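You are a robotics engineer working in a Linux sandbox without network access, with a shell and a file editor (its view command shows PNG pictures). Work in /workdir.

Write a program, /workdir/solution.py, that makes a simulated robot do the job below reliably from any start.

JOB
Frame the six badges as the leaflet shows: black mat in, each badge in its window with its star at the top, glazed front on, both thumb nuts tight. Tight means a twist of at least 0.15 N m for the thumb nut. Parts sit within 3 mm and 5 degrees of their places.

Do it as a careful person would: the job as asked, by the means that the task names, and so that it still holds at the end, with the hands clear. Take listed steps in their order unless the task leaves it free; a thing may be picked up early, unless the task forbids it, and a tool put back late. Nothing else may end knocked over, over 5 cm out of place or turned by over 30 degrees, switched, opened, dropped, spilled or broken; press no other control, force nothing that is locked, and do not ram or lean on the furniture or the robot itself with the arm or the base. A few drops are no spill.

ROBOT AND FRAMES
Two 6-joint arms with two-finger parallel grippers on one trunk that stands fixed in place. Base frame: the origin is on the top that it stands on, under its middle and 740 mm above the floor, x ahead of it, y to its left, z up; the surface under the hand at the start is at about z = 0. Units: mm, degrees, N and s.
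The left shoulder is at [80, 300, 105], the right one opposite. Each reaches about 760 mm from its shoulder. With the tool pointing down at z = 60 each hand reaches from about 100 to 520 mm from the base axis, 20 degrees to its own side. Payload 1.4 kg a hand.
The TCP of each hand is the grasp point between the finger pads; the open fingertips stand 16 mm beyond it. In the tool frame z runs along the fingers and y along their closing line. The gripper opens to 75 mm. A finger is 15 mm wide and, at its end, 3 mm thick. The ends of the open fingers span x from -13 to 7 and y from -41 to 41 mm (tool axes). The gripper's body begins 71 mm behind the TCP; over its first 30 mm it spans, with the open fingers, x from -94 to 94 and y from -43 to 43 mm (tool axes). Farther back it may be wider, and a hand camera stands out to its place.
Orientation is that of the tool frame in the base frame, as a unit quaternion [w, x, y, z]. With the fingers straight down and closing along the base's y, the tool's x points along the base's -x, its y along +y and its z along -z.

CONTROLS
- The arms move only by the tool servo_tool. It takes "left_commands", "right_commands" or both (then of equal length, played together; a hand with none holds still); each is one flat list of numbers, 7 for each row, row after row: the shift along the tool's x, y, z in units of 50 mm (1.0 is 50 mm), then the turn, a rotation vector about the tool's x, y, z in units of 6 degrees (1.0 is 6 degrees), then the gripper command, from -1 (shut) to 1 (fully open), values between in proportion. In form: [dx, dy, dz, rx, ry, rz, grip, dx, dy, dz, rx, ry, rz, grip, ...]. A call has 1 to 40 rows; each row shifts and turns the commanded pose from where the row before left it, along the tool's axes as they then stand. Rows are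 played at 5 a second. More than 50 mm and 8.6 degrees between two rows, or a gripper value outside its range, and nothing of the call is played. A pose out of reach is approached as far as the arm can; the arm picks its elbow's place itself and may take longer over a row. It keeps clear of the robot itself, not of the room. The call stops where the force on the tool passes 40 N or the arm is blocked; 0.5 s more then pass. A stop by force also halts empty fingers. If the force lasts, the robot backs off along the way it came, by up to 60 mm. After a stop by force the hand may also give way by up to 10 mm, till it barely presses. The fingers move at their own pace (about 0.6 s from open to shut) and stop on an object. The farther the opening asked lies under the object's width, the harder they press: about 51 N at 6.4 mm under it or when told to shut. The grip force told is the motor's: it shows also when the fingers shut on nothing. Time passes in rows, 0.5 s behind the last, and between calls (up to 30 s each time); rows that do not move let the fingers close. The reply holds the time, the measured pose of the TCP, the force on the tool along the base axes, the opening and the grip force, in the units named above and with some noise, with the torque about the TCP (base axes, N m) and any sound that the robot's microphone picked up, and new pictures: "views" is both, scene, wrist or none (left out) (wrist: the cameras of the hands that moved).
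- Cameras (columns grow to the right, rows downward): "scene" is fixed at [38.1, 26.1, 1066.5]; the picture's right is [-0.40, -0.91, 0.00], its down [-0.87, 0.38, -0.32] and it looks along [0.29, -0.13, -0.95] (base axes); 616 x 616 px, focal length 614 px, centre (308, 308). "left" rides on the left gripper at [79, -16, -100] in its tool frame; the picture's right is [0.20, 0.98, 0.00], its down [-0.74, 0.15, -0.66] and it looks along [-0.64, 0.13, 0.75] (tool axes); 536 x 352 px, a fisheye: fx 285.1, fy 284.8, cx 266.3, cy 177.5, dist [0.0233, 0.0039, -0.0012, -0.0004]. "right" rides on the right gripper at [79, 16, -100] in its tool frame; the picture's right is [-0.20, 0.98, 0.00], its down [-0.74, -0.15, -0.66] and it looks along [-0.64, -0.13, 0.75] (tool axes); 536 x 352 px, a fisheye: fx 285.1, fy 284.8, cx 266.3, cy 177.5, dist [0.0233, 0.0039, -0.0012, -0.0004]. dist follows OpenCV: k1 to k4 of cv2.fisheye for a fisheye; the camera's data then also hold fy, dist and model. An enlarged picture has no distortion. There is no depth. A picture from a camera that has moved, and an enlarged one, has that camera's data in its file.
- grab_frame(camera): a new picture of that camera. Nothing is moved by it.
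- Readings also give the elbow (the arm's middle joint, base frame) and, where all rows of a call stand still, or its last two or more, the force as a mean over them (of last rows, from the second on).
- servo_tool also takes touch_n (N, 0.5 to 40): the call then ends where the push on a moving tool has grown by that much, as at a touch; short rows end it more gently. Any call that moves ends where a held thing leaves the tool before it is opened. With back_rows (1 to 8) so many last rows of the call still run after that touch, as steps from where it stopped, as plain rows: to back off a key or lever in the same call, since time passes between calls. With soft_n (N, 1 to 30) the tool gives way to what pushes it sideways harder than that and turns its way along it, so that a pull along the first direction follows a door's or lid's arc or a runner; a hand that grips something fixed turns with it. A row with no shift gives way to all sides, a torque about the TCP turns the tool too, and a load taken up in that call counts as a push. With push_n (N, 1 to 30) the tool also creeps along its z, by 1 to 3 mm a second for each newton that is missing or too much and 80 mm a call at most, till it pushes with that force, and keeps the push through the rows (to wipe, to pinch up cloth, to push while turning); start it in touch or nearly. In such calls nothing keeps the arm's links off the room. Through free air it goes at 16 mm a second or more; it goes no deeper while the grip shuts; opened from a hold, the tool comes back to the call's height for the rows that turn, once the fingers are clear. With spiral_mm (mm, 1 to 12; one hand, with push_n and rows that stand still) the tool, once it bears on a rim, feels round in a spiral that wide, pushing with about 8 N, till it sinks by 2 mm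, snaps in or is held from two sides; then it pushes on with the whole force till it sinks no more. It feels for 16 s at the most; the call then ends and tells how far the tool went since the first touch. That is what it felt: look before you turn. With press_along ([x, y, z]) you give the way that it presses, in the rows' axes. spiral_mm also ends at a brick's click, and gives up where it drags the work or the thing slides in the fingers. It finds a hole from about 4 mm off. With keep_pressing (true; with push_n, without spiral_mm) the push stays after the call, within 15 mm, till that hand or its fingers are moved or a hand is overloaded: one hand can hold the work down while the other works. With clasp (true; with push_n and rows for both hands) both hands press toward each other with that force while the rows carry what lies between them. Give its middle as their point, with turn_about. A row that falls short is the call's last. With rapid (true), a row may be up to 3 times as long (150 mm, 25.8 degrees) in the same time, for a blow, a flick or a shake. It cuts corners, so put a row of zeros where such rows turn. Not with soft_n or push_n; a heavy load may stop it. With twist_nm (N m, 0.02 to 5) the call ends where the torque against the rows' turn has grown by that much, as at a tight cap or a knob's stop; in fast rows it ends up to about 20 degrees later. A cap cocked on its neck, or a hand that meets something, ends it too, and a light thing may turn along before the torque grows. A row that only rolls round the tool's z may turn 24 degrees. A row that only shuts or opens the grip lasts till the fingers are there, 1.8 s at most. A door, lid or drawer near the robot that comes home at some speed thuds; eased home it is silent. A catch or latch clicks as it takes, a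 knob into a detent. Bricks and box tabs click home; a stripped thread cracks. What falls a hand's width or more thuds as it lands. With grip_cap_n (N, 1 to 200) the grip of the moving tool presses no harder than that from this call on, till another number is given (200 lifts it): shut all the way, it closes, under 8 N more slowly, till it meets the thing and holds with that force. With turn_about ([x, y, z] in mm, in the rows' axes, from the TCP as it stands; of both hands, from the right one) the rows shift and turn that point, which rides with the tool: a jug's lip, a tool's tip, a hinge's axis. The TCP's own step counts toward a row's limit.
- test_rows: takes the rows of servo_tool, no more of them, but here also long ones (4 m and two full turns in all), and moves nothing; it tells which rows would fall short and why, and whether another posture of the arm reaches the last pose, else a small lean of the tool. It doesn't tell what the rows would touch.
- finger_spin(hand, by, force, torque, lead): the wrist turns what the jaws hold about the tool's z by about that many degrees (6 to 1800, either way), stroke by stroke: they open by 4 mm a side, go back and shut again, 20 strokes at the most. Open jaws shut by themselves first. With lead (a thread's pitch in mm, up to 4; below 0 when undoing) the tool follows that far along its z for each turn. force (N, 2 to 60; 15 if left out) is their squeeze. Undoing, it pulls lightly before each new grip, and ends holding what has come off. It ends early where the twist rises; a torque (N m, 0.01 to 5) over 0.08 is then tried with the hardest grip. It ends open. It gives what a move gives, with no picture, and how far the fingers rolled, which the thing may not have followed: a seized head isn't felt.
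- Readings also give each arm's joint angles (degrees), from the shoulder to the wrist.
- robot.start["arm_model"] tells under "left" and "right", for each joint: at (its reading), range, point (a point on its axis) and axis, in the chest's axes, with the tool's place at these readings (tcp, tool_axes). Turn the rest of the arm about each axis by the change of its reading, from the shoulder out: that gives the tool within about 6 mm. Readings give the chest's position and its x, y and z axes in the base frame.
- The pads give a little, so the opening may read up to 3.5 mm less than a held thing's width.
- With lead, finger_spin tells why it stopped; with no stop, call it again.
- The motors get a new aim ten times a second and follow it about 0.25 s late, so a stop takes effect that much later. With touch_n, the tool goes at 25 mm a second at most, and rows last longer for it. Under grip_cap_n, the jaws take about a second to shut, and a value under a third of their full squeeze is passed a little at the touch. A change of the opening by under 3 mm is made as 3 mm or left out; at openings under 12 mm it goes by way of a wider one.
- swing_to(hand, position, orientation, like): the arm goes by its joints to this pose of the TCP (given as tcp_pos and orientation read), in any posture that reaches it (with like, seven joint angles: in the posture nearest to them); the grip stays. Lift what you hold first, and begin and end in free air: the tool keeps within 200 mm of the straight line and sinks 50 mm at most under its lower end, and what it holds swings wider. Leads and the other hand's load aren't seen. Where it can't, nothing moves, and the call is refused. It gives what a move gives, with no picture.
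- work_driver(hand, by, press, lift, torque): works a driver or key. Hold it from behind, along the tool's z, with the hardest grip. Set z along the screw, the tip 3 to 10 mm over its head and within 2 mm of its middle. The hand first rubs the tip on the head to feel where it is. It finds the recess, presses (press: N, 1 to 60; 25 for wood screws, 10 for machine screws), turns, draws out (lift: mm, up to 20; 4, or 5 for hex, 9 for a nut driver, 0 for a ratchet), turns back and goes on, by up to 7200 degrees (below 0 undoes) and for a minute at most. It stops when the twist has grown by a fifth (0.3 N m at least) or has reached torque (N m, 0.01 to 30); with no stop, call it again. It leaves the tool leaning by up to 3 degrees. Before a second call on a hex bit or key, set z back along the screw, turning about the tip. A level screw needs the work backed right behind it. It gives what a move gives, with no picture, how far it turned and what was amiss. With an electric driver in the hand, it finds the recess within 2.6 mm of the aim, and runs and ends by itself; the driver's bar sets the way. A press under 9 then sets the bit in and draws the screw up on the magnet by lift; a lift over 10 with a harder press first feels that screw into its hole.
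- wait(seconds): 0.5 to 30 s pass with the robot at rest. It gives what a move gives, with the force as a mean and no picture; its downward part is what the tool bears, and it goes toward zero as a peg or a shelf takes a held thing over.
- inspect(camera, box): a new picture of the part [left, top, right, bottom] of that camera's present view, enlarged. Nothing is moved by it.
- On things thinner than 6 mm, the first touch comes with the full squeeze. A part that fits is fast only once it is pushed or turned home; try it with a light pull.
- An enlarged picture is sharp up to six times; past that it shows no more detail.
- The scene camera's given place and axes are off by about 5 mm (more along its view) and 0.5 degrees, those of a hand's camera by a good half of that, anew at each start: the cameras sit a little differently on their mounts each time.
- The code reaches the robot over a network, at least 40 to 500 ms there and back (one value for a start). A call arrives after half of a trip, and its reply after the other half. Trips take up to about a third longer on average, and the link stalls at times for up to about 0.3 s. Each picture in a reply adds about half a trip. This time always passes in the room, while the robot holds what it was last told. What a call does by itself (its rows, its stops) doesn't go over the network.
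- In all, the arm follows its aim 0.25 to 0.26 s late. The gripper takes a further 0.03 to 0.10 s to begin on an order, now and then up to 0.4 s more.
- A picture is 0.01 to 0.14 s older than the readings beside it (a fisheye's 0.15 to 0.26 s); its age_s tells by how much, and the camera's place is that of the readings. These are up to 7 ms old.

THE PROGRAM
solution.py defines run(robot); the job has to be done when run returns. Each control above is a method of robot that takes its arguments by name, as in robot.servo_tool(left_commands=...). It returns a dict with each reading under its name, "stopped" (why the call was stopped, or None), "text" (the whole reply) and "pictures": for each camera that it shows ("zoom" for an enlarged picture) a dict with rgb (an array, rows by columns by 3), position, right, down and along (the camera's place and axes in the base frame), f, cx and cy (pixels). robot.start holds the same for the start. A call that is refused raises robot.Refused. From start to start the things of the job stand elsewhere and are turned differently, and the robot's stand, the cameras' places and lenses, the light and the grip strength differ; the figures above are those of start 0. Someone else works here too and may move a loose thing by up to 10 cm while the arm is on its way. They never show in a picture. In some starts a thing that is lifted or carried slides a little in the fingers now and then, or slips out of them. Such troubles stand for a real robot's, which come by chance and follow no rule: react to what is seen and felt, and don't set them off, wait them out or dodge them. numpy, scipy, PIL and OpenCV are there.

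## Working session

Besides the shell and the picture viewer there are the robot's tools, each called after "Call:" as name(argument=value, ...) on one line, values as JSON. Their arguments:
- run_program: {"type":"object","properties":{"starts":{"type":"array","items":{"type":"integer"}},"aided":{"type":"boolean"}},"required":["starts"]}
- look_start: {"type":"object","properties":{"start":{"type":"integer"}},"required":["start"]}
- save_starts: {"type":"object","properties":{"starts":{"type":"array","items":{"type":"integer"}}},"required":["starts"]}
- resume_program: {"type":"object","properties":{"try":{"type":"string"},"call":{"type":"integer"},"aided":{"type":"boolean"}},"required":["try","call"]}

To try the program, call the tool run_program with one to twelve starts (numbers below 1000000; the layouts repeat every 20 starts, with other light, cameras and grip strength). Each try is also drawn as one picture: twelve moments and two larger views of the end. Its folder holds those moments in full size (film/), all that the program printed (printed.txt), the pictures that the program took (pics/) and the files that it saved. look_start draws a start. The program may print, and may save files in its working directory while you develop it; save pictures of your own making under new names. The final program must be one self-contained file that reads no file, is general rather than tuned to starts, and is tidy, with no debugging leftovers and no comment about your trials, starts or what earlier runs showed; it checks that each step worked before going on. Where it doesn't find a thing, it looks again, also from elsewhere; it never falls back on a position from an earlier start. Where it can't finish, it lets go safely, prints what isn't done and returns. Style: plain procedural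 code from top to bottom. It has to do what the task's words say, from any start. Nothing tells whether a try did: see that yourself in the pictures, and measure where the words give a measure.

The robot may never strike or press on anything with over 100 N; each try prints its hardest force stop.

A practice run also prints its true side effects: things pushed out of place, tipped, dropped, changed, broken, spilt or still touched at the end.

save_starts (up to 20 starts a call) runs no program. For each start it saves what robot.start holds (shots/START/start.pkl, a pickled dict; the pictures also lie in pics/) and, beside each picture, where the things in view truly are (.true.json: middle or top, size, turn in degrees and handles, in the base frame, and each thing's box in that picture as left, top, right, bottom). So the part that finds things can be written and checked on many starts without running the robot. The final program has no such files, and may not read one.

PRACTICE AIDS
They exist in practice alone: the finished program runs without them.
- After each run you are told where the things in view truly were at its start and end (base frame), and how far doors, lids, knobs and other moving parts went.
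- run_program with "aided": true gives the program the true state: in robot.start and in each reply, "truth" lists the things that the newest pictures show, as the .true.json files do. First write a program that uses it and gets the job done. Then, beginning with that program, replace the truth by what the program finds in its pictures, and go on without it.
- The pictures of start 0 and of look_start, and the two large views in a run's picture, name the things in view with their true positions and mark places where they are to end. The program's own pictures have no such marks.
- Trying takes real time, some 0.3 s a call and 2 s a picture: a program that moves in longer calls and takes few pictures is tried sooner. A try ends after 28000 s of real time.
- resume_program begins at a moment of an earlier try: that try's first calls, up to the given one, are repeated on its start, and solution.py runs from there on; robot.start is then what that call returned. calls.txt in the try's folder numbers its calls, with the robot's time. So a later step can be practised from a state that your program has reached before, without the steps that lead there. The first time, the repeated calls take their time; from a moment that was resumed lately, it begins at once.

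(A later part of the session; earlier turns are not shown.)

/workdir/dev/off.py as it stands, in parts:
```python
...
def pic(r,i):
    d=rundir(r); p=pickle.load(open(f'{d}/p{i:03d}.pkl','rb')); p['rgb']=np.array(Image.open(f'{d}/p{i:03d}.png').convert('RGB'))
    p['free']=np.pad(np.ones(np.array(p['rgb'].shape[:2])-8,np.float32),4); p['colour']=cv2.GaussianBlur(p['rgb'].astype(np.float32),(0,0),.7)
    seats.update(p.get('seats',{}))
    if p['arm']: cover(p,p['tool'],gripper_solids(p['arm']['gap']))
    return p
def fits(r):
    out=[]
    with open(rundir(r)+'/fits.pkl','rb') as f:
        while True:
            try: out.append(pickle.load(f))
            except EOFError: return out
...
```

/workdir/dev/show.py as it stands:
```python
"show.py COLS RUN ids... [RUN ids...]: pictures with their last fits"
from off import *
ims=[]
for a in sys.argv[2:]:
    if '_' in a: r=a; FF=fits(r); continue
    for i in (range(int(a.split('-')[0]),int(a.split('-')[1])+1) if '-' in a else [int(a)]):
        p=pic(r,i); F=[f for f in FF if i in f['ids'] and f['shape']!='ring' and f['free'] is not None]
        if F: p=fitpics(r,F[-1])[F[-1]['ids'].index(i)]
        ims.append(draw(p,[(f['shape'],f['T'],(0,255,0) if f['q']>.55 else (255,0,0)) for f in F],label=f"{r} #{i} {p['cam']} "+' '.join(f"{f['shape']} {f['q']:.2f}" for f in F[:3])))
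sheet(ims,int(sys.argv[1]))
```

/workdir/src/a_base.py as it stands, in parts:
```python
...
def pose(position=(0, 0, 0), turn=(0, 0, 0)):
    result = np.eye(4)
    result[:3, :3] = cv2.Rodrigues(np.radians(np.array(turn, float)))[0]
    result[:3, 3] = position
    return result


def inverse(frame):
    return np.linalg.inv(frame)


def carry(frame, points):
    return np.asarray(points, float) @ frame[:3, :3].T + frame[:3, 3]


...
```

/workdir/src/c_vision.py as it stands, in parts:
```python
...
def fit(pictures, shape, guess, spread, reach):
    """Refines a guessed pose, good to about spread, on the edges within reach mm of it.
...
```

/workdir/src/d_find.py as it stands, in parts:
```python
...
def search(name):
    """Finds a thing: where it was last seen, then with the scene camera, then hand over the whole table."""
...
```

```bash
cd /workdir/dev; cat > t57.py <<'EOF'
import glob,re,numpy as np
np.set_printoptions(linewidth=220,suppress=True,precision=2)
def vec(s): return np.array([float(x) for x in s.split()])
rows=[]
for r in sorted(glob.glob('/workdir/runs/03[4567]_start*')):
    L=open(r+'/log.txt').read().split('\n'); off=None
    for i,l in enumerate(L):
        if 'find_stud [' in l: off=vec(re.search(r'\[([^\]]*)\]$',l)[1]); n=0; zs=[]
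        if 'watch_nut [' in l:
            w=vec(re.search(r'watch_nut \[([^\]]*)\]',l)[1]); n+=1; zs.append(round(w[2],1))
            if i+2<len(L) and re.search(r'gap \w+ (29|28|30)',L[i+1]):
                hand=re.search(r'gap (\w+)',L[i+1])[1]
                m=re.search(r'err \[([^\]]*)\]',L[i+2]); drift=vec(m[1]) if m else np.zeros(6)
                nxt='\n'.join(L[i+3:i+9]); ok='not on its stud' not in nxt
                m=re.search(r'fit \[\d+\] nut \[[^\]]*\] d \[([^\]]*)\] q (\S+)',nxt)
                free=[x for x in L[i-6:i] if ' nut [' in x][0]; ids=re.search(r'fit \[(\d+)\]',free)[1]; t=vec(re.search(r'nut \[([^\]]*)\]',free)[1])[3:5]
                rows.append((ok,r[-12:],ids,hand,n,w-off,off[:2],drift[:3],t,vec(m[1])[2]+3 if m else None,zs))
for r in sorted(rows,key=lambda r:r[5][2]): print('ok  ' if r[0] else 'FAIL',*r[1:])
EOF
python3 t57.py
```

```text
ok   036_start133 92 left 3 [-0.35  0.12  9.02] [-0.78 -1.23] [ 1.38 -0.07  4.39] [-3.66  1.21] 5.79 [np.float64(10.4), np.float64(11.9), np.float64(9.0)]
ok   035_start116 80 left 1 [0.37 0.2  9.12] [-0.9   0.57] [ 1.66 -0.36  5.21] [0.97 1.51] 6.029999999999999 [np.float64(9.1)]
FAIL 037_start142 128 right 3 [-0.46 -0.36  9.12] [-0.03  0.15] [ 0.53 -0.29  7.07] [-0.21 -0.19] None [np.float64(10.8), np.float64(10.9), np.float64(9.1)]
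ok   035_start117 158 right 4 [ 0.25 -0.45  9.16] [-0.22  0.35] [0.94 1.77 8.42] [ 0.34 -0.36] 5.57 [np.float64(10.7), np.float64(11.7), np.float64(12.2), np.float64(9.2)]
FAIL 037_start153 124 right 2 [-0.06 -0.04  9.24] [-0.28  0.5 ] [-0.09  0.1   7.01] [-2.85 -2.8 ] None [np.float64(11.9), np.float64(9.2)]
ok   035_start119 126 right 1 [ 0.19 -0.28  9.29] [-0.22 -0.6 ] [1.24 1.03 9.47] [-2.66 -3.2 ] 5.45 [np.float64(9.3)]
ok   037_start149 101 left 6 [ 0.11 -0.65  9.33] [-0.77  0.45] [ 0.5  -0.09  6.78] [-4.18 -0.52] 5.62 [np.float64(12.1), np.float64(9.5), np.float64(10.8), np.float64(11.1), np.float64(11.2), np.float64(9.3)]
ok   035_start116 114 right 1 [ 0.21 -0.34  9.48] [-0.16 -0.32] [1.27 1.09 7.9 ] [-2.14 -2.97] 5.63 [np.float64(9.5)]
ok   037_start143 84 left 1 [-0.24 -0.02  9.58] [-0.76 -0.69] [ 1.62 -0.99  5.44] [-3.53 -0.28] 5.95 [np.float64(9.6)]
ok   037_start143 117 left 1 [ 0.45 -0.14  9.62] [-0.81 -0.87] [ 0.88 -0.7   7.83] [0.25 1.19] 5.3100000000000005 [np.float64(9.6)]
ok   036_start121 125 right 1 [-0.13 -0.06  9.67] [-0.09  0.41] [1.   1.33 4.5 ] [-1.73 -3.07] 6.12 [np.float64(9.7)]
ok   036_start129 122 left 2 [-0.3  -0.01  9.73] [-1.54  0.53] [ 1.46 -1.1   7.4 ] [-2.79  0.78] 5.98 [np.float64(11.2), np.float64(9.7)]
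ok   036_start122 90 left 1 [0.12 0.32 9.76] [-0.8   0.86] [ 1.28 -1.38  5.  ] [-0.5   1.06] 5.91 [np.float64(9.8)]
ok   037_start152 81 left 3 [0.34 0.24 9.92] [-0.58  0.58] [ 1.93 -0.66  7.33] [0.09 0.77] 6.46 [np.float64(10.1), np.float64(10.7), np.float64(9.9)]
ok   037_start140 96 left 2 [0.03 0.36 9.94] [ 0.25 -1.19] [ 1.36 -0.63  8.06] [-3.55  2.15] 5.35 [np.float64(11.3), np.float64(9.9)]
ok   037_start149 137 left 2 [0.1  0.19 9.95] [-0.83  0.5 ] [-0.3   0.32  7.16] [0.47 0.1 ] 5.25 [np.float64(11.2), np.float64(10.0)]
ok   035_start100 117 right 1 [-0.19 -0.23  9.96] [-0.2  -0.16] [0.34 0.44 4.41] [-2.79 -3.78] 5.640000000000001 [np.float64(10.0)]
ok   036_start122 139 right 2 [0.36 0.01 9.97] [-0.55  1.06] [1.85 1.42 8.03] [-1.76 -3.75] 5.92 [np.float64(10.8), np.float64(10.0)]
ok   036_start124 145 right 3 [ 0.08 -0.44 10.04] [0.19 0.09] [0.99 1.27 9.07] [-2.58 -2.86] 5.3 [np.float64(9.9), np.float64(11.1), np.float64(10.0)]
ok   036_start131 83 left 1 [ 0.13 -0.11 10.04] [-0.87  0.66] [ 1.82 -0.7   6.04] [0.82 2.86] 6.09 [np.float64(10.0)]
ok   035_start108 115 right 1 [ 0.    0.19 10.09] [-0.25  0.79] [0.38 0.08 4.62] [-2.58 -4.06] 5.470000000000001 [np.float64(10.1)]
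ok   037_start144 95 left 1 [ 0.15 -0.45 10.14] [-0.58  1.13] [-0.16  0.06  2.69] [-3.55  0.85] 6.51 [np.float64(10.1)]
ok   035_start108 80 left 1 [-0.07 -0.03 10.16] [-1.26  0.98] [ 0.8  -0.45  4.12] [-0.38  1.45] 6.41 [np.float64(10.2)]
ok   036_start123 126 left 2 [ 0.23 -0.33 10.17] [-0.97  0.5 ] [ 0.16 -1.37  7.05] [-0.4   0.01] 5.32 [np.float64(10.1), np.float64(10.2)]
ok   035_start118 108 left 3 [-0.19  0.08 10.23] [-1.06  0.27] [ 1.31 -0.68  6.69] [0.24 0.24] 6.609999999999999 [np.float64(10.6), np.float64(11.8), np.float64(10.2)]
ok   035_start117 77 left 1 [ 0.3   0.02 10.25] [-0.6   0.25] [ 0.27 -0.75  4.59] [0.39 2.22] 6.109999999999999 [np.float64(10.2)]
ok   036_start125 110 left 2 [ 0.   -0.02 10.29] [-1.05  0.75] [ 1.83 -0.36  5.99] [0.13 0.78] 6.1899999999999995 [np.float64(11.3), np.float64(10.3)]
ok   036_start126 117 right 1 [ 0.09  0.37 10.29] [-0.1  0.6] [0.63 2.02 7.59] [-2.28 -4.11] 6.09 [np.float64(10.3)]
ok   035_start110 86 left 3 [ 0.16  0.19 10.39] [ 0.13 -0.15] [ 0.7  -1.42  6.95] [-0.12  0.43] 5.92 [np.float64(9.1), np.float64(12.7), np.float64(10.4)]
ok   037_start145 97 left 2 [ 0.19  0.16 10.39] [-1.13  0.35] [ 0.79 -0.87  4.01] [-3.75 -0.63] 6.09 [np.float64(11.6), np.float64(10.4)]
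FAIL 037_start140 77 left 2 [ 0.03 -0.15 10.42] [-1.14  0.6 ] [ 0.55 -0.86  7.44] [0.02 0.9 ] None [np.float64(9.6), np.float64(10.4)]
ok   035_start115 132 right 2 [-0.36 -0.09 10.48] [-0.58 -0.95] [ 0.67 -0.22  2.39] [-0.13 -0.57] 5.67 [np.float64(11.6), np.float64(10.5)]
ok   037_start152 117 right 1 [ 0.14 -0.17 10.48] [0.03 0.05] [0.51 1.53 4.44] [0.71 0.69] 5.08 [np.float64(10.5)]
ok   037_start147 90 left 2 [ 0.25 -0.02 10.49] [-0.87  0.35] [ 1.48 -1.49  6.41] [0.13 0.1 ] 6.5 [np.float64(10.8), np.float64(10.5)]
ok   035_start110 125 right 3 [ 0.03 -0.15 10.53] [-0.53 -0.11] [-0.15 -0.22  2.29] [-0.39 -0.45] 5.46 [np.float64(10.0), np.float64(11.3), np.float64(10.5)]
ok   037_start147 129 right 2 [ 0.4  -0.06 10.54] [-0.33  0.3 ] [1.   0.08 6.31] [-1.41 -3.56] 5.46 [np.float64(10.1), np.float64(10.5)]
ok   036_start125 149 left 1 [ 0.25 -0.43 10.58] [-1.1   0.53] [ 1.73 -0.79  6.52] [0.18 0.4 ] 5.49 [np.float64(10.6)]
ok   035_start105 136 left 2 [ 0.14  0.46 10.59] [-0.75  0.21] [ 1.28 -1.05  8.91] [ 0.08 -0.08] 5.38 [np.float64(9.3), np.float64(10.6)]
ok   037_start151 87 left 2 [-0.28  0.11 10.62] [-0.12  0.27] [ 2.07 -1.01  4.33] [0.19 0.75] 6.23 [np.float64(11.4), np.float64(10.6)]
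ok   036_start133 128 right 1 [ 0.36  0.26 10.63] [-0.35 -1.11] [0.48 0.21 5.15] [-2.09 -3.13] 5.46 [np.float64(10.6)]
ok   037_start141 127 right 2 [ 0.3   0.2  10.64] [-0.45  0.46] [-0.17  1.19  5.1 ] [-2.9  -3.34] 5.5 [np.float64(11.3), np.float64(10.6)]
ok   036_start131 118 right 1 [ 0.13  0.4  10.66] [-0.57  1.04] [0.68 0.47 3.08] [-1.71 -3.32] 5.68 [np.float64(10.7)]
ok   035_start114 143 right 1 [-0.21 -0.01 10.7 ] [-0.13 -0.57] [0.76 2.19 6.2 ] [-2.17 -2.36] 5.6899999999999995 [np.float64(10.7)]
ok   037_start144 141 right 5 [-0.06  0.06 10.71] [0.11 0.3 ] [-0.97  1.19  6.28] [-0.12 -2.44] 5.08 [np.float64(13.2), np.float64(11.2), np.float64(8.6), np.float64(9.8), np.float64(10.7)]
ok   035_start105 104 left 3 [ 0.02 -0.08 10.72] [0.15 0.18] [2.22 0.08 5.96] [-3.34 -1.32] 5.6899999999999995 [np.float64(11.8), np.float64(10.4), np.float64(10.7)]
ok   037_start151 125 right 2 [-0.46 -0.11 10.77] [-0.2   0.35] [1.16 0.82 3.6 ] [-1.9  -3.95] 5.42 [np.float64(9.4), np.float64(10.8)]
ok   036_start132 177 right 2 [-0.12  0.03 10.8 ] [ 0.15 -0.77] [0.97 1.04 4.65] [-0.76  0.15] 5.26 [np.float64(9.4), np.float64(10.8)]
ok   036_start123 93 left 1 [-0.16 -0.04 10.85] [-0.63  0.64] [ 1.91 -1.33  3.55] [-3.9  -1.17] 5.95 [np.float64(10.8)]
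ok   036_start138 91 left 1 [ 0.24  0.08 10.85] [-0.89 -0.65] [ 0.22 -0.39  6.6 ] [-2.09  2.17] 5.91 [np.float64(10.8)]
ok   035_start115 93 left 3 [ 0.04  0.3  10.86] [-0.93 -0.98] [ 0.98 -0.5   4.37] [-0.15  0.29] 6.67 [np.float64(10.4), np.float64(11.2), np.float64(10.9)]
ok   036_start132 124 left 5 [ 0.38 -0.05 10.88] [0.31 0.6 ] [ 1.32 -0.23  6.57] [-1.43  2.  ] 5.75 [np.float64(12.1), np.float64(11.8), np.float64(10.4), np.float64(10.8), np.float64(10.9)]
ok   037_start142 182 right 2 [ 0.22  0.04 10.93] [-1.    0.21] [0.96 1.36 6.73] [-0.42  0.03] 6.13 [np.float64(9.5), np.float64(10.9)]
ok   037_start145 130 left 1 [ 0.19 -0.29 10.93] [-0.91  0.54] [ 1.15 -0.51  8.11] [-0.12  0.73] 5.8 [np.float64(10.9)]
ok   037_start157 80 left 1 [ 0.4   0.28 10.97] [0.34 0.26] [ 0.41 -0.58  4.12] [-3.77  0.85] 6.720000000000001 [np.float64(11.0)]
ok   035_start112 127 right 3 [-0.05 -0.5  10.99] [-0.19  0.59] [1.48 0.76 8.21] [-2.79 -3.62] 5.9399999999999995 [np.float64(10.4), np.float64(9.2), np.float64(11.0)]
ok   036_start129 85 left 2 [-0.42  0.33 11.05] [-0.52  0.06] [ 1.24 -0.47  5.28] [0.03 0.78] 6.37 [np.float64(11.0), np.float64(11.0)]
ok   036_start121 89 left 2 [ 0.22  0.17 11.07] [-0.9   0.64] [ 1.22 -1.55  4.24] [-3.25  1.27] 5.529999999999999 [np.float64(10.8), np.float64(11.1)]
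ok   037_start157 117 right 2 [-0.27  0.06 11.08] [0.52 0.31] [0.46 0.86 4.56] [-2.81 -2.85] 5.91 [np.float64(10.7), np.float64(11.1)]
ok   036_start127 123 right 2 [ 0.12 -0.07 11.09] [-0.16  0.54] [1.48 0.57 5.16] [-1.12 -1.89] 5.25 [np.float64(9.8), np.float64(11.1)]
ok   037_start153 83 left 1 [ 0.29  0.17 11.14] [-1.01  0.48] [ 1.32 -0.14  5.1 ] [-0.08  3.25] 6.08 [np.float64(11.1)]
FAIL 036_start132 159 right 1 [ 0.23 -0.03 11.15] [ 0.1  -0.66] [-0.14  1.81  4.15] [-1.42 -2.1 ] None [np.float64(11.2)]
ok   035_start112 87 left 4 [ 0.49 -0.04 11.19] [-0.21  0.51] [ 1.54 -0.47  2.73] [-0.17  0.53] 6.029999999999999 [np.float64(11.0), np.float64(11.6), np.float64(10.9), np.float64(11.2)]
ok   036_start138 125 right 1 [-0.12  0.06 11.22] [-0.52 -0.73] [-0.11  0.68  7.71] [-1.98 -3.83] 5.6 [np.float64(11.2)]
ok   036_start124 106 left 1 [ 0.44 -0.13 11.29] [-0.93  0.19] [ 1.57 -0.25  5.27] [-3.91  0.92] 6.0600000000000005 [np.float64(11.3)]
ok   037_start141 86 left 2 [-0.11  0.22 11.31] [-0.94  0.54] [ 0.43 -0.22  4.27] [-4.12  1.55] 5.62 [np.float64(10.6), np.float64(11.3)]
ok   035_start119 89 left 2 [ 0.01  0.18 11.39] [-1.36 -0.7 ] [ 2.08 -1.06  4.86] [-0.01  0.51] 6.13 [np.float64(10.3), np.float64(11.4)]
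ok   036_start126 79 left 2 [ 0.07 -0.23 11.4 ] [-1.02  0.95] [-0.16 -0.6   2.67] [0.12 0.89] 6.33 [np.float64(11.5), np.float64(11.4)]
ok   037_start140 139 right 2 [ 0.34  0.38 11.48] [-0.26 -1.36] [-0.74  0.49  3.27] [ 0.29 -0.56] 5.48 [np.float64(11.8), np.float64(11.5)]
ok   036_start127 84 left 2 [-0.16  0.1  11.51] [-0.75  0.48] [0.36 0.22 4.25] [-0.07  0.19] 6.51 [np.float64(12.2), np.float64(11.5)]
ok   037_start142 89 left 3 [ 0.   -0.04 11.56] [-1.05  0.84] [ 1.18 -0.05  3.69] [0.15 0.18] 6.470000000000001 [np.float64(12.0), np.float64(10.5), np.float64(11.6)]
ok   035_start114 96 left 2 [ 0.47 -0.19 11.58] [-1.27 -0.3 ] [ 1.37 -0.01  3.58] [0.17 0.57] 6.08 [np.float64(10.8), np.float64(11.6)]
ok   035_start118 149 right 1 [-0.41 -0.16 11.69] [ 0.04 -0.27] [1.04 0.03 4.36] [-2.26 -3.42] 5.21 [np.float64(11.7)]
ok   035_start100 81 left 1 [ 0.08  0.05 11.7 ] [-0.86  0.62] [ 2.1  -0.48  8.4 ] [-0.08  1.02] 5.859999999999999 [np.float64(11.7)]
FAIL 036_start132 80 left 3 [-0.18  0.55 11.81] [-1.54  0.79] [ 0.81 -1.64  5.11] [0.57 0.73] None [np.float64(10.5), np.float64(9.6), np.float64(11.8)]
```

```bash
cd /workdir/dev; python3 show.py 4 037_140 75 77 79 81 037_142 124 126 128 130 037_153 120 122 124 126
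```

```text
(no output)
```

View /workdir/tmp/a.png

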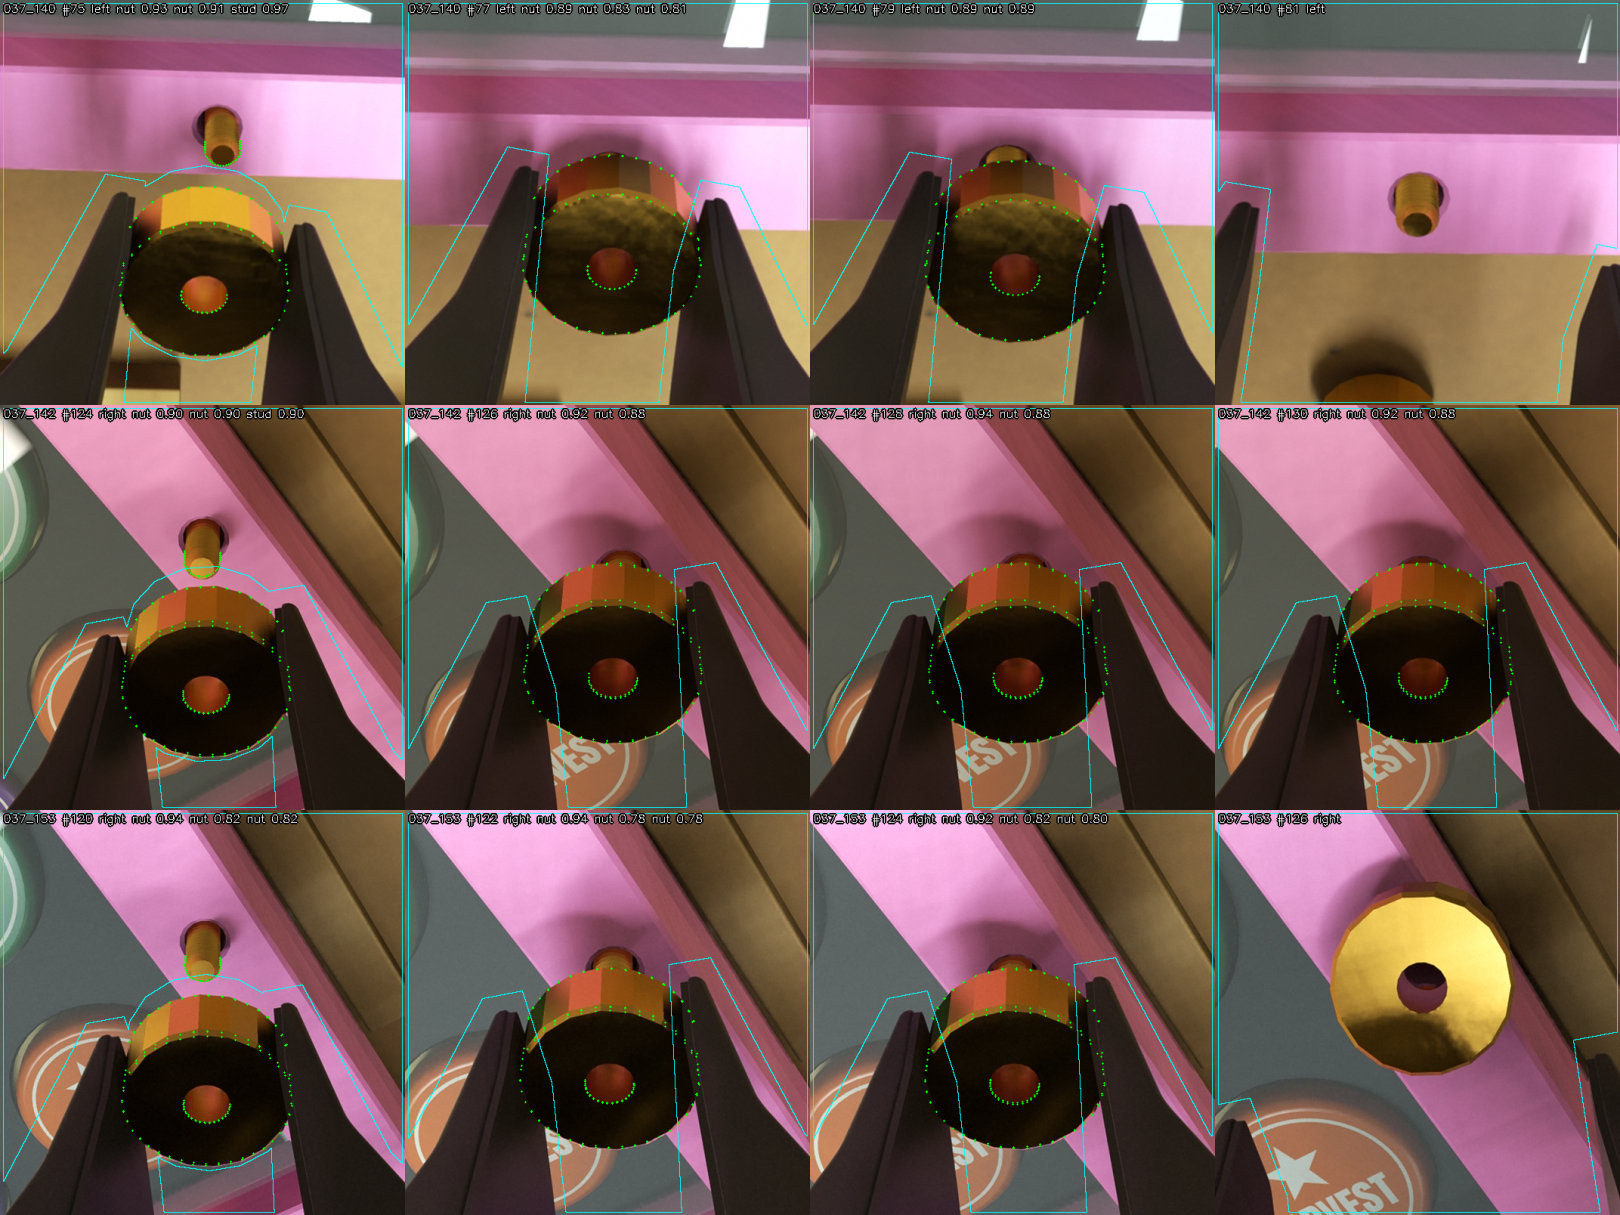

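```bash
cd /workdir; sed -n '484,560p' runs/037_start153/log.txt | grep -v " gap " | cut -c1-165 | head -70
```

```text
[437 1008s] == checkpoint mishap2 real 1938
[438 1011s] > find_box_again True
[441 1023s]   LAG left 15 [-1.7   0.12 -1.76  1.01  1.01 -0.19] at [47.02 23.59 78.78 78.31 87.92  2.46]
[442 1023s]   fit [127] front [284.81  60.71  41.59   0.1    0.23   1.49] d [-1.41  1.74 10.02  0.1   0.23 -0.51] q 0.97
[442 1023s]   spot 127 front True [284.81  60.71  41.59   0.1    0.23   1.49]
[442 1023s] > put_nut right nut
[445 1036s]   fit [128] front [285.06  61.03  39.7   -0.33   0.09   2.03] d [ 0.25  0.33 -1.89 -0.42 -0.14  0.54] q 0.88
[446 1036s] > start_nut right nut
[446 1036s]   choose_grasp nut [288.79 -43.82  54.29  -0.33   0.09   2.03] True -> right [  -0.     -0.      7.     46.59  173.87 -105.  ]
[446 1036s] > pick_up right nut [  -0.     -0.      7.     46.59  173.87 -105.  ]
[449 1043s]   fit [130] nut [298.87 -52.37  55.09  -0.01   1.2    0.52] d [ 2.73  0.38  3.09 -0.    1.2   0.52] q 0.42
[449 1043s]   spot 130 nut False 
[449 1043s] > search nut
[452 1051s]   fit [131] nut [300.26 -49.58  52.95   0.15   1.02   0.49] d [  8.52   4.07 -11.7    0.15   1.01   0.49] q 0.64
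[452 1051s]   fit [131] nut [293.16 -50.08  51.97  -3.81 -88.22  -4.86] d [-2.02 -0.47  3.93 -0.02  0.7  -0.72] q 0.77
[452 1051s]   spot 131 nut True [300.26 -49.58  52.95   0.15   1.02   0.49]
[452 1051s]   choose_grasp nut [288.79 -43.82  54.29  -0.33   0.09   2.03] True -> right [   0.     -0.      7.     46.59 -173.87  -75.  ]
[452 1051s] > pick_up right nut [   0.     -0.      7.     46.59 -173.87  -75.  ]
[455 1058s]   fit [132] nut [298.6  -50.76  58.57   1.38   1.39  -0.57] d [ 0.04 -0.88  5.4   1.38  1.4  -0.58] q 0.55
[455 1058s]   fit [132] nut [298.5  -48.54  54.48   1.45   0.85  -2.51] d [  2.03 -11.26  24.48   1.43   0.88  -2.53] q 0.45
[455 1058s]   fit [132] nut [298.61 -50.64  58.34   1.46   1.39  -0.58] d [ 0.05 -1.46  6.34  1.45  1.4  -0.6 ] q 0.52
[455 1058s]   spot 132 nut False 
[455 1058s] > search nut
[458 1067s]   fit [133] nut [300.61 -51.55  50.82   0.31   0.95  -0.76] d [ 4.34  2.73 -2.12  0.31  0.96 -0.77] q 0.65
[458 1067s]   spot 133 nut True [300.61 -51.55  50.82   0.31   0.95  -0.76]
[458 1067s]   choose_grasp nut [288.79 -43.82  54.29  -0.33   0.09   2.03] True -> right [ -0.     0.     7.   155.88 -90.   150.  ]
[458 1067s] > pick_up right nut [ -0.     0.     7.   155.88 -90.   150.  ]
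[461 1076s]   fit [134] nut [297.14 -48.4   58.02   0.61   0.93   0.02] d [1.04 0.65 6.99 0.61 0.93 0.02] q 0.43
[461 1076s]   fit [134] nut [297.13 -48.33  58.21   0.55   1.06   0.41] d [1.73 0.02 6.21 0.55 1.05 0.41] q 0.48
[461 1076s]   spot 134 nut False 
[461 1076s] > search nut
[464 1086s]   fit [135] nut [299.22 -50.    50.54   0.26   0.97  -0.73] d [ 3.32  2.04 -0.29  0.25  0.97 -0.73] q 0.69
[464 1086s]   spot 135 nut True [299.22 -50.    50.54   0.26   0.97  -0.73]
[464 1086s]   choose_grasp nut [288.79 -43.82  54.29  -0.33   0.09   2.03] True -> right [   0.     -0.      7.    127.28 -127.28  -45.  ]
[464 1086s] > pick_up right nut [   0.     -0.      7.    127.28 -127.28  -45.  ]
[467 1094s]   fit [136] nut [298.2  -49.22  55.95   0.15   0.69  -1.67] d [ 0.67 -0.32  5.2   0.14  0.69 -1.67] q 0.52
[467 1094s]   fit [136] nut [297.36 -48.06  53.43   0.11   1.23  -1.05] d [ 6.14 -9.66 23.43  0.1   1.23 -1.05] q 0.41
[467 1094s]   fit [136] nut [298.21 -49.24  55.99   0.14   0.69  -1.71] d [ 0.69 -0.34  3.99  0.13  0.69 -1.71] q 0.51
[467 1094s]   spot 136 nut False 
[467 1094s] > search nut
[470 1105s]   fit [137] nut [300.96 -51.18  50.51   0.19   0.98  -0.88] d [ 3.63  1.43 -0.03  0.18  0.99 -0.88] q 0.73
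[470 1105s]   spot 137 nut True [300.96 -51.18  50.51   0.19   0.98  -0.88]
[470 1105s]   choose_grasp nut [288.79 -43.82  54.29  -0.33   0.09   2.03] True -> right [  -0.     -0.      7.    127.28  127.28 -135.  ]
[470 1105s] > pick_up right nut [  -0.     -0.      7.    127.28  127.28 -135.  ]
[473 1111s]   fit [138] nut [298.83 -49.81  54.82  -0.09   0.83  -1.89] d [ 1.68 -0.43  4.09 -0.1   0.83 -1.89] q 0.42
[473 1111s]   fit [138] nut [306.38 -45.55  39.98   0.     0.41  -0.17] d [-0.58 -2.48  9.98 -0.    0.41 -0.17] q 0.41
[473 1111s]   fit [138] nut [298.79 -49.82  54.85  -0.05   0.75  -1.9 ] d [ 2.34  0.26  2.85 -0.06  0.75 -1.9 ] q 0.41
[473 1111s]   spot 138 nut False 
[473 1111s] > search nut
[476 1118s]   fit [139] nut [299.   -49.86  50.9    0.18   0.97  -0.72] d [ 3.45  1.81  0.39  0.17  0.98 -0.72] q 0.66
[476 1118s]   spot 139 nut True [299.   -49.86  50.9    0.18   0.97  -0.72]
[476 1118s]   choose_grasp nut [288.79 -43.82  54.29  -0.33   0.09   2.03] True -> right [  -0.      0.      7.     90.   -155.88  120.  ]
[476 1118s] > pick_up right nut [  -0.      0.      7.     90.   -155.88  120.  ]
[479 1126s]   fit [140] nut [299.91 -57.56  36.97   0.07   0.29  -0.23] d [ 1.2   0.3   6.97  0.07  0.29 -0.23] q 0.44
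[479 1126s]   spot 140 nut False 
[479 1126s] > search nut
[482 1138s]   fit [141] nut [299.13 -49.99  50.31   0.31   0.94  -0.76] d [ 3.43  1.77 -0.59  0.3   0.94 -0.77] q 0.70
[482 1138s]   spot 141 nut True [299.13 -49.99  50.31   0.31   0.94  -0.76]
[482 1138s]   choose_grasp nut [288.79 -43.82  54.29  -0.33   0.09   2.03] True -> right [ -0.   0.   7. 180.  -0. 180.]
[482 1138s] > pick_up right nut [ -0.   0.   7. 180.  -0. 180.]
[485 1145s]   spot 142 nut False 
[485 1145s] > search nut
```

```bash
cd /workdir/dev; python3 show.py 4 037_153 128-139
```

```text
(no output)
```

View /workdir/tmp/a.png

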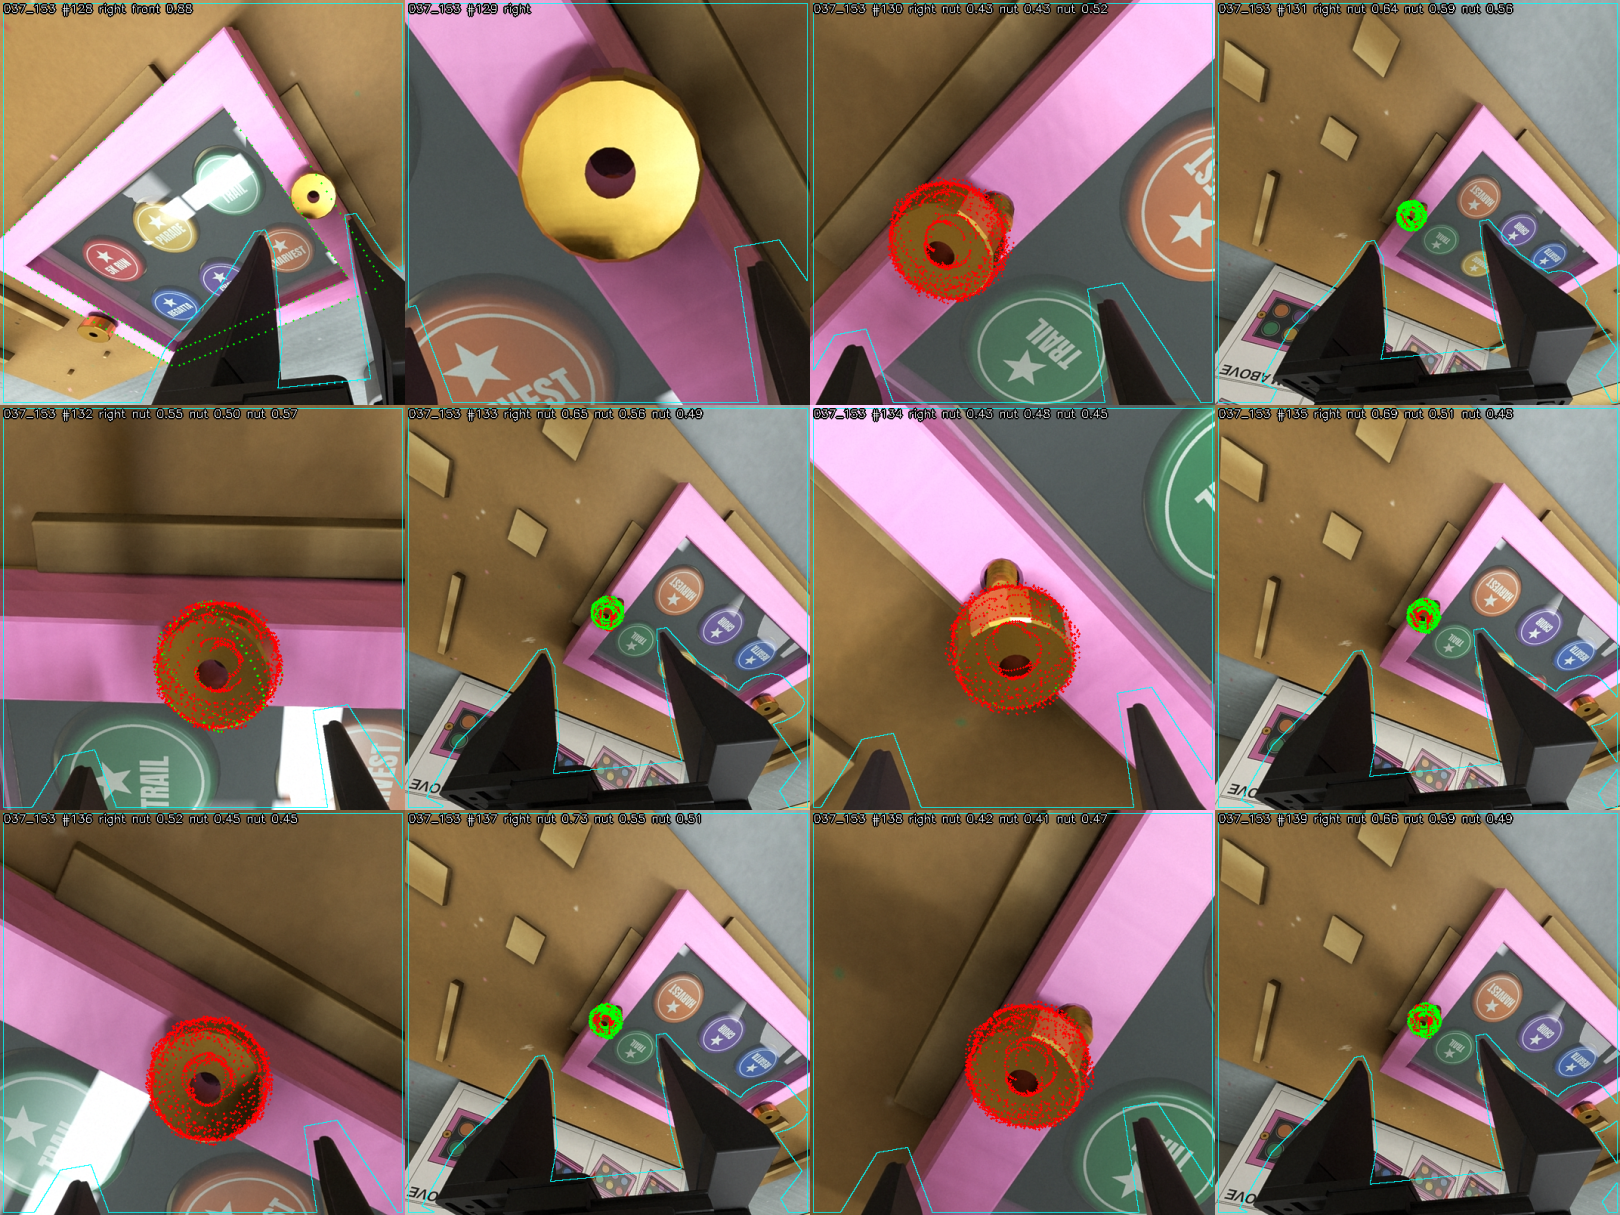

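```bash
cd /workdir/dev; cat > t58.py <<'EOF'
from off import *
# releases: where the nut was let go, against where it then sat (both against the front), in the tool's level axes
out=[]
for r in sorted(glob.glob('/workdir/runs/03[567]_start*')):
    F=fits(r)
    S=[i for i,f in enumerate(F) if f['shape']=='stud']
    for n,i in enumerate(S):
        seg=F[i:S[n+1] if n+1<len(S) else None]
        stud=seg[0]; p0=pic(r,stud['ids'][0]); hand=p0['cam']; box0=p0['things']['box']
        side=np.sign(carry(inverse(box0),stud['guess'][:3,3])[1])
        post=[f for f in seg if f['shape']=='nut' and tuple(f['spread'])[:3]==(1,1,4)]
        if not post: continue
        k=[j for j,f in enumerate(seg) if f is post[0]][0]
        pre=[f for f in seg[1:k] if f['shape']=='nut' and tuple(f['spread'])[:3]==(3,3,2)]
        if not pre: continue
        last=pre[-1]['ids'][0]; pre=[f for f in pre if f['ids'][0]==last][0]
        pp=pic(r,last); hole=lambda p:p['things']['box']@pose((0,side*105,15))
        rel=lambda p,T:carry(inverse(hole(p)),T[:3,3])
        ax=(inverse(hole(pp))@pp['tool'])[:2,:2]   # tool x,y in the box's axes
        seat=[]
        for f in post:
            p=pic(r,f['ids'][0])
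            if p['cam']!=hand or np.sign(carry(inverse(p['things']['box']),f['guess'][:3,3])[1])!=side: break
            if f['q']<.6: break
            T,q=fit([p],'nut',f['T'],(4,4,4,.3,.3,.1),2); seat.append(rel(p,T))
        out.append(dict(run=r[-12:],hand=hand,side=side,stud=rel(p0,stud['T']),pre=rel(pp,pre['T']),ax=ax,seat=np.array(seat),ids=(stud['ids'][0],last,post[0]['ids'][0])))
pickle.dump(out,open('/workdir/tmp/rel.pkl','wb'))
EOF
time python3 t58.py; cat > t59.py <<'EOF'
from off import *
out=pickle.load(open('/workdir/tmp/rel.pkl','rb'))
for hand,side in (('left',1),('left',-1),('right',-1)):
    R=[]
    for o in out:
        if o['hand']!=hand or o['side']!=side: continue
        t=lambda v:v[:2]@o['ax']
        if len(o['seat'])<3: print('  FAIL',o['run'],o['ids'],'stud',t(o['stud']),'pre',t(o['pre'])); continue
        R.append(np.r_[t(o['stud']),t(o['pre']),t(o['seat'][0]),t(o['seat'][:4].mean(0)),t(o['pre']-o['seat'][0]),t(o['pre']-o['seat'][:4].mean(0)),t(o['stud']-o['seat'][:4].mean(0)),(o['seat'][:,:2]@o['ax']).std(0),o['seat'][-1][2]])
    R=np.array(R); print(hand,side,len(R),'\n stud | pre | seat0 | seat | pre-seat0 | pre-seat | stud-seat | sd seat | z end\n mean',R.mean(0),'\n sd  ',R.std(0),'\n max ',R.max(0),'\n min ',R.min(0))
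EOF
python3 t59.py
```

```text
  FAIL 035_start105 (98, 104, 106) stud [-0.13 -0.2 ] pre [-0.16 -0.21]
  FAIL 035_start116 (78, 80, 82) stud [-0.58  0.89] pre [-0.84  0.53]
  FAIL 036_start123 (91, 93, 95) stud [-0.77  0.47] pre [-0.81  0.6 ]
  FAIL 036_start125 (108, 112, 114) stud [-1.02  0.79] pre [-1.15  0.71]
  FAIL 036_start132 (76, 82, 84) stud [-0.64  1.6 ] pre [-1.28  1.83]
  FAIL 036_start132 (114, 124, 126) stud [-0.63 -0.26] pre [-0.71 -0.64]
  FAIL 037_start140 (75, 79, 81) stud [-0.38  1.23] pre [-0.34  1.19]
  FAIL 037_start149 (89, 101, 103) stud [-0.65  0.62] pre [-0.11  0.65]
  FAIL 037_start157 (78, 80, 82) stud [-0.28 -0.32] pre [-0.73 -0.65]
left 1 28 
 stud | pre | seat0 | seat | pre-seat0 | pre-seat | stud-seat | sd seat | z end
 mean [-0.12  0.8  -0.28  0.74  0.05  0.96  0.13  0.72 -0.33 -0.22 -0.42  0.03 -0.26  0.08  0.17  0.24 14.99] 
 sd   [0.62 0.42 0.59 0.44 0.74 0.49 0.63 0.44 0.3  0.37 0.28 0.33 0.36 0.28 0.06 0.11 1.31] 
 max  [ 1.29  1.33  1.1   1.36  1.81  1.82  1.47  1.31  0.28  0.54  0.12  0.74  0.66  0.98  0.31  0.59 18.94] 
 min  [-1.12 -0.45 -1.13 -0.38 -1.04 -0.25 -0.88 -0.4  -0.95 -1.   -0.86 -0.52 -1.21 -0.53  0.08  0.1  12.95]
left -1 7 
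 stud | pre | seat0 | seat | pre-seat0 | pre-seat | stud-seat | sd seat | z end
 mean [ 0.04  1.02  0.06  0.84 -0.14  0.99 -0.16  1.04  0.2  -0.15  0.22 -0.2   0.2  -0.02  0.17  0.16 13.53] 
 sd   [0.44 0.34 0.48 0.52 0.54 0.34 0.49 0.33 0.33 0.52 0.27 0.39 0.2  0.18 0.07 0.03 0.31] 
 max  [ 1.1   1.62  1.06  1.88  1.05  1.52  0.98  1.29  0.77  0.93  0.71  0.58  0.47  0.33  0.32  0.22 13.94] 
 min  [-0.24  0.45 -0.5  -0.04 -0.65  0.48 -0.59  0.44 -0.21 -0.76 -0.01 -0.49 -0.11 -0.22  0.1   0.11 13.02]
  FAIL 036_start132 (157, 159, 161) stud [0.4  0.54] pre [0.64 0.54]
  FAIL 036_start133 (126, 128, 130) stud [0.02 1.16] pre [0.3  0.86]
  FAIL 037_start142 (124, 130, 132) stud [-0.09 -0.12] pre [-0.33  0.43]
  FAIL 037_start152 (115, 117, 119) stud [ 0.   -0.06] pre [0.25 0.05]
  FAIL 037_start153 (120, 124, 126) stud [-0.43 -0.38] pre [-0.41 -0.25]
right -1 25 
 stud | pre | seat0 | seat | pre-seat0 | pre-seat | stud-seat | sd seat | z end
 mean [-0.22  0.04 -0.15  0.14 -0.5   0.23 -0.5   0.11  0.35 -0.09  0.35  0.03  0.28 -0.07  0.23  0.17 13.92] 
 sd   [0.4  0.56 0.39 0.63 0.41 0.64 0.37 0.52 0.36 0.65 0.33 0.47 0.28 0.34 0.07 0.09 0.94] 
 max  [ 0.51  1.29  0.64  1.4   0.46  1.45  0.37  1.11  0.92  0.99  0.91  1.    0.89  0.71  0.37  0.38 18.12] 
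 min  [-1.   -0.79 -0.89 -1.11 -1.33 -0.64 -0.99 -0.53 -0.33 -1.61 -0.16 -0.91 -0.36 -0.8   0.04  0.03 13.09]
real	0m46.847s
user	0m43.686s
sys	0m1.184s
```

```bash
cd /workdir; ls runs/037_start153 | grep -vE "^p[0-9]{3}" | head -30; sed -n '428,436p' runs/037_start153/calls.txt | cut -c1-300; ls runs/037_start153/pics | sed -n '1,6p'; ls runs/037_start153/pics | wc -l; f=$(ls runs/037_start153/pics/*.json | tail -1); cat $f | head -c 900; cat dev/x8.py | head -60
```

```text
calls.txt
film
film.png
fits.pkl
log.txt
pics
printed.txt
solution.py
state_blue.pkl
state_get_ready.pkl
state_green.pkl
state_left_nut.pkl
state_mishap1.pkl
state_mishap2.pkl
state_mishap3.pkl
state_mishap4.pkl
state_mishap5.pkl
state_mishap6.pkl
state_mishap7.pkl
state_mishap8.pkl
state_mishap9.pkl
state_orange.pkl
state_purple.pkl
state_put_front.pkl
state_put_mat.pkl
state_red.pkl
state_right_nut.pkl
state_survey_badges.pkl
state_yellow.pkl
428 997.7 s inspect
429 1000.7 s servo_tool
430 1000.9 s inspect
431 1001.5 s inspect
432 1003.5 s servo_tool
433 1005.4 s servo_tool
434 1006.7 s servo_tool
435 1008.0 s servo_tool
436 1008.2 s inspect
000_left.json
000_left.png
000_right.json
000_right.png
000_scene.json
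000_scene.png
508
{"position": [230.6, -95.7, 218.1], "right": [-0.4841, 0.8751, 0.0033], "down": [0.6582, 0.3617, 0.6603], "along": [0.5766, 0.3218, -0.751], "f": 292.5, "cx": 262.4, "cy": 358.1, "age_s": 0.186}# stress test: the whole flow with induced drops; nuts only started
def truth(*words):
    r = robot.grab_frame(camera='scene')
    t = r.get('truth', []); t = t.get('things', t) if isinstance(t, dict) else t
    for t in t:
        if any(w in t['name'] for w in words): say('TRUTH', t['name'], t['centre'], 'yaw', t['yaw'], 'tilt', t['tilt'])
for _n in ['hand_over', 'set_upright']:
    _BEFORE.append(_n); _trace(_n)
_rng = np.random.default_rng(int(_os.getcwd().split('start')[-1]))
_plan = {'mat': int(_rng.random() < .6), 'front': int(_rng.random() < .75), 'nut': 2}
for _n in _rng.choice(list(WINDOWS), 2, replace=False): _plan[_n] = 1
_carry_over = carry_over
def carry_over(hand, goal, height, within=2.0):
    name = arms[hand]['held']
    if not _plan.get(name) or height == 12 or _D.get('off'): return _carry_over(hand, goal, height, within)
    _plan[name] -= 1; share = _rng.uniform(.15, 1.35); tilt = 0
    if share > 1: _carry_over(hand, goal @ pose((*_rng.uniform(-7, 7, 2), 0), (0, 0, _rng.uniform(-5, 5))), height)
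    else:
        start, end = tool(hand), raised(goal, height) @ inverse(arms[hand]['in hand'])
        mid = moved(start, difference(end, start)[:3] * share, (0, 0, share * wrapped(yaw_of(end) - yaw_of(start))))
        mid = raised(mid, CLEAR_HEIGHT + underhang(hand, mid) - mid[2, 3])
        if kind_of(name) in ('badge', 'nut') and _rng.random() < .5:
            for tilt in (_rng.uniform(45, 80), 55, 45, 30, 0):
                trial = hand_pose(np.r_[mid[:2, 3], 75 + max(0, tilt - 50) * 1.8], bearing(hand, mid[:3, 3])[0], tilt)
                if solve(hand, trial, 6) is not None: mid = trial; break
        travel(hand, mid)
    set_gap(hand, arms[hand]['gap'] + 10); set_gap(hand, 0, 25)
    say('DROP', name, f'share {share:.2f} tilt {tilt:.0f} at', tool(hand)[:3, 3]); _D['dropped'] = name
    raise RuntimeError('induced drop')
_free_hands = free_hands
def free_hands():
    _D['mishaps'] = _D.get('mishaps', 0) + 1; checkpoint(f"mishap{_D['mishaps']}"); _free_hands()
    if 'dropped' in _D: truth(_D.pop('dropped'))
_search = search
def search(name):
    try: return _search(name)
    except RuntimeError as e:
        if 'nowhere' in str(e): checkpoint('lost'); raise KeyError(str(e))
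        raise
_persist = persist
def persist(step, *a):
    r = _persist(step, *a); tag = (a[0] if a else getattr(step,'tag',step.__name__)).replace(' ', '_'); say('STEP', tag, r); checkpoint(tag); return r
def put_nut(name):
    hand = nearest_hand(place_of(name)[:3, 3])
    if name == 'right nut' and 'second' not in _D: _D['second'] = 1; _plan['nut'] = 1
    if not look_at_stud(hand, name): start_nut(name)
    if not look_at_stud(hand, name): raise RuntimeError('not on its stud')
    return True
_run = run
def run(real):
    try: _run(_wrap_robot(real))
    except Exception: print(_tb.format_exc()[-600:])
```

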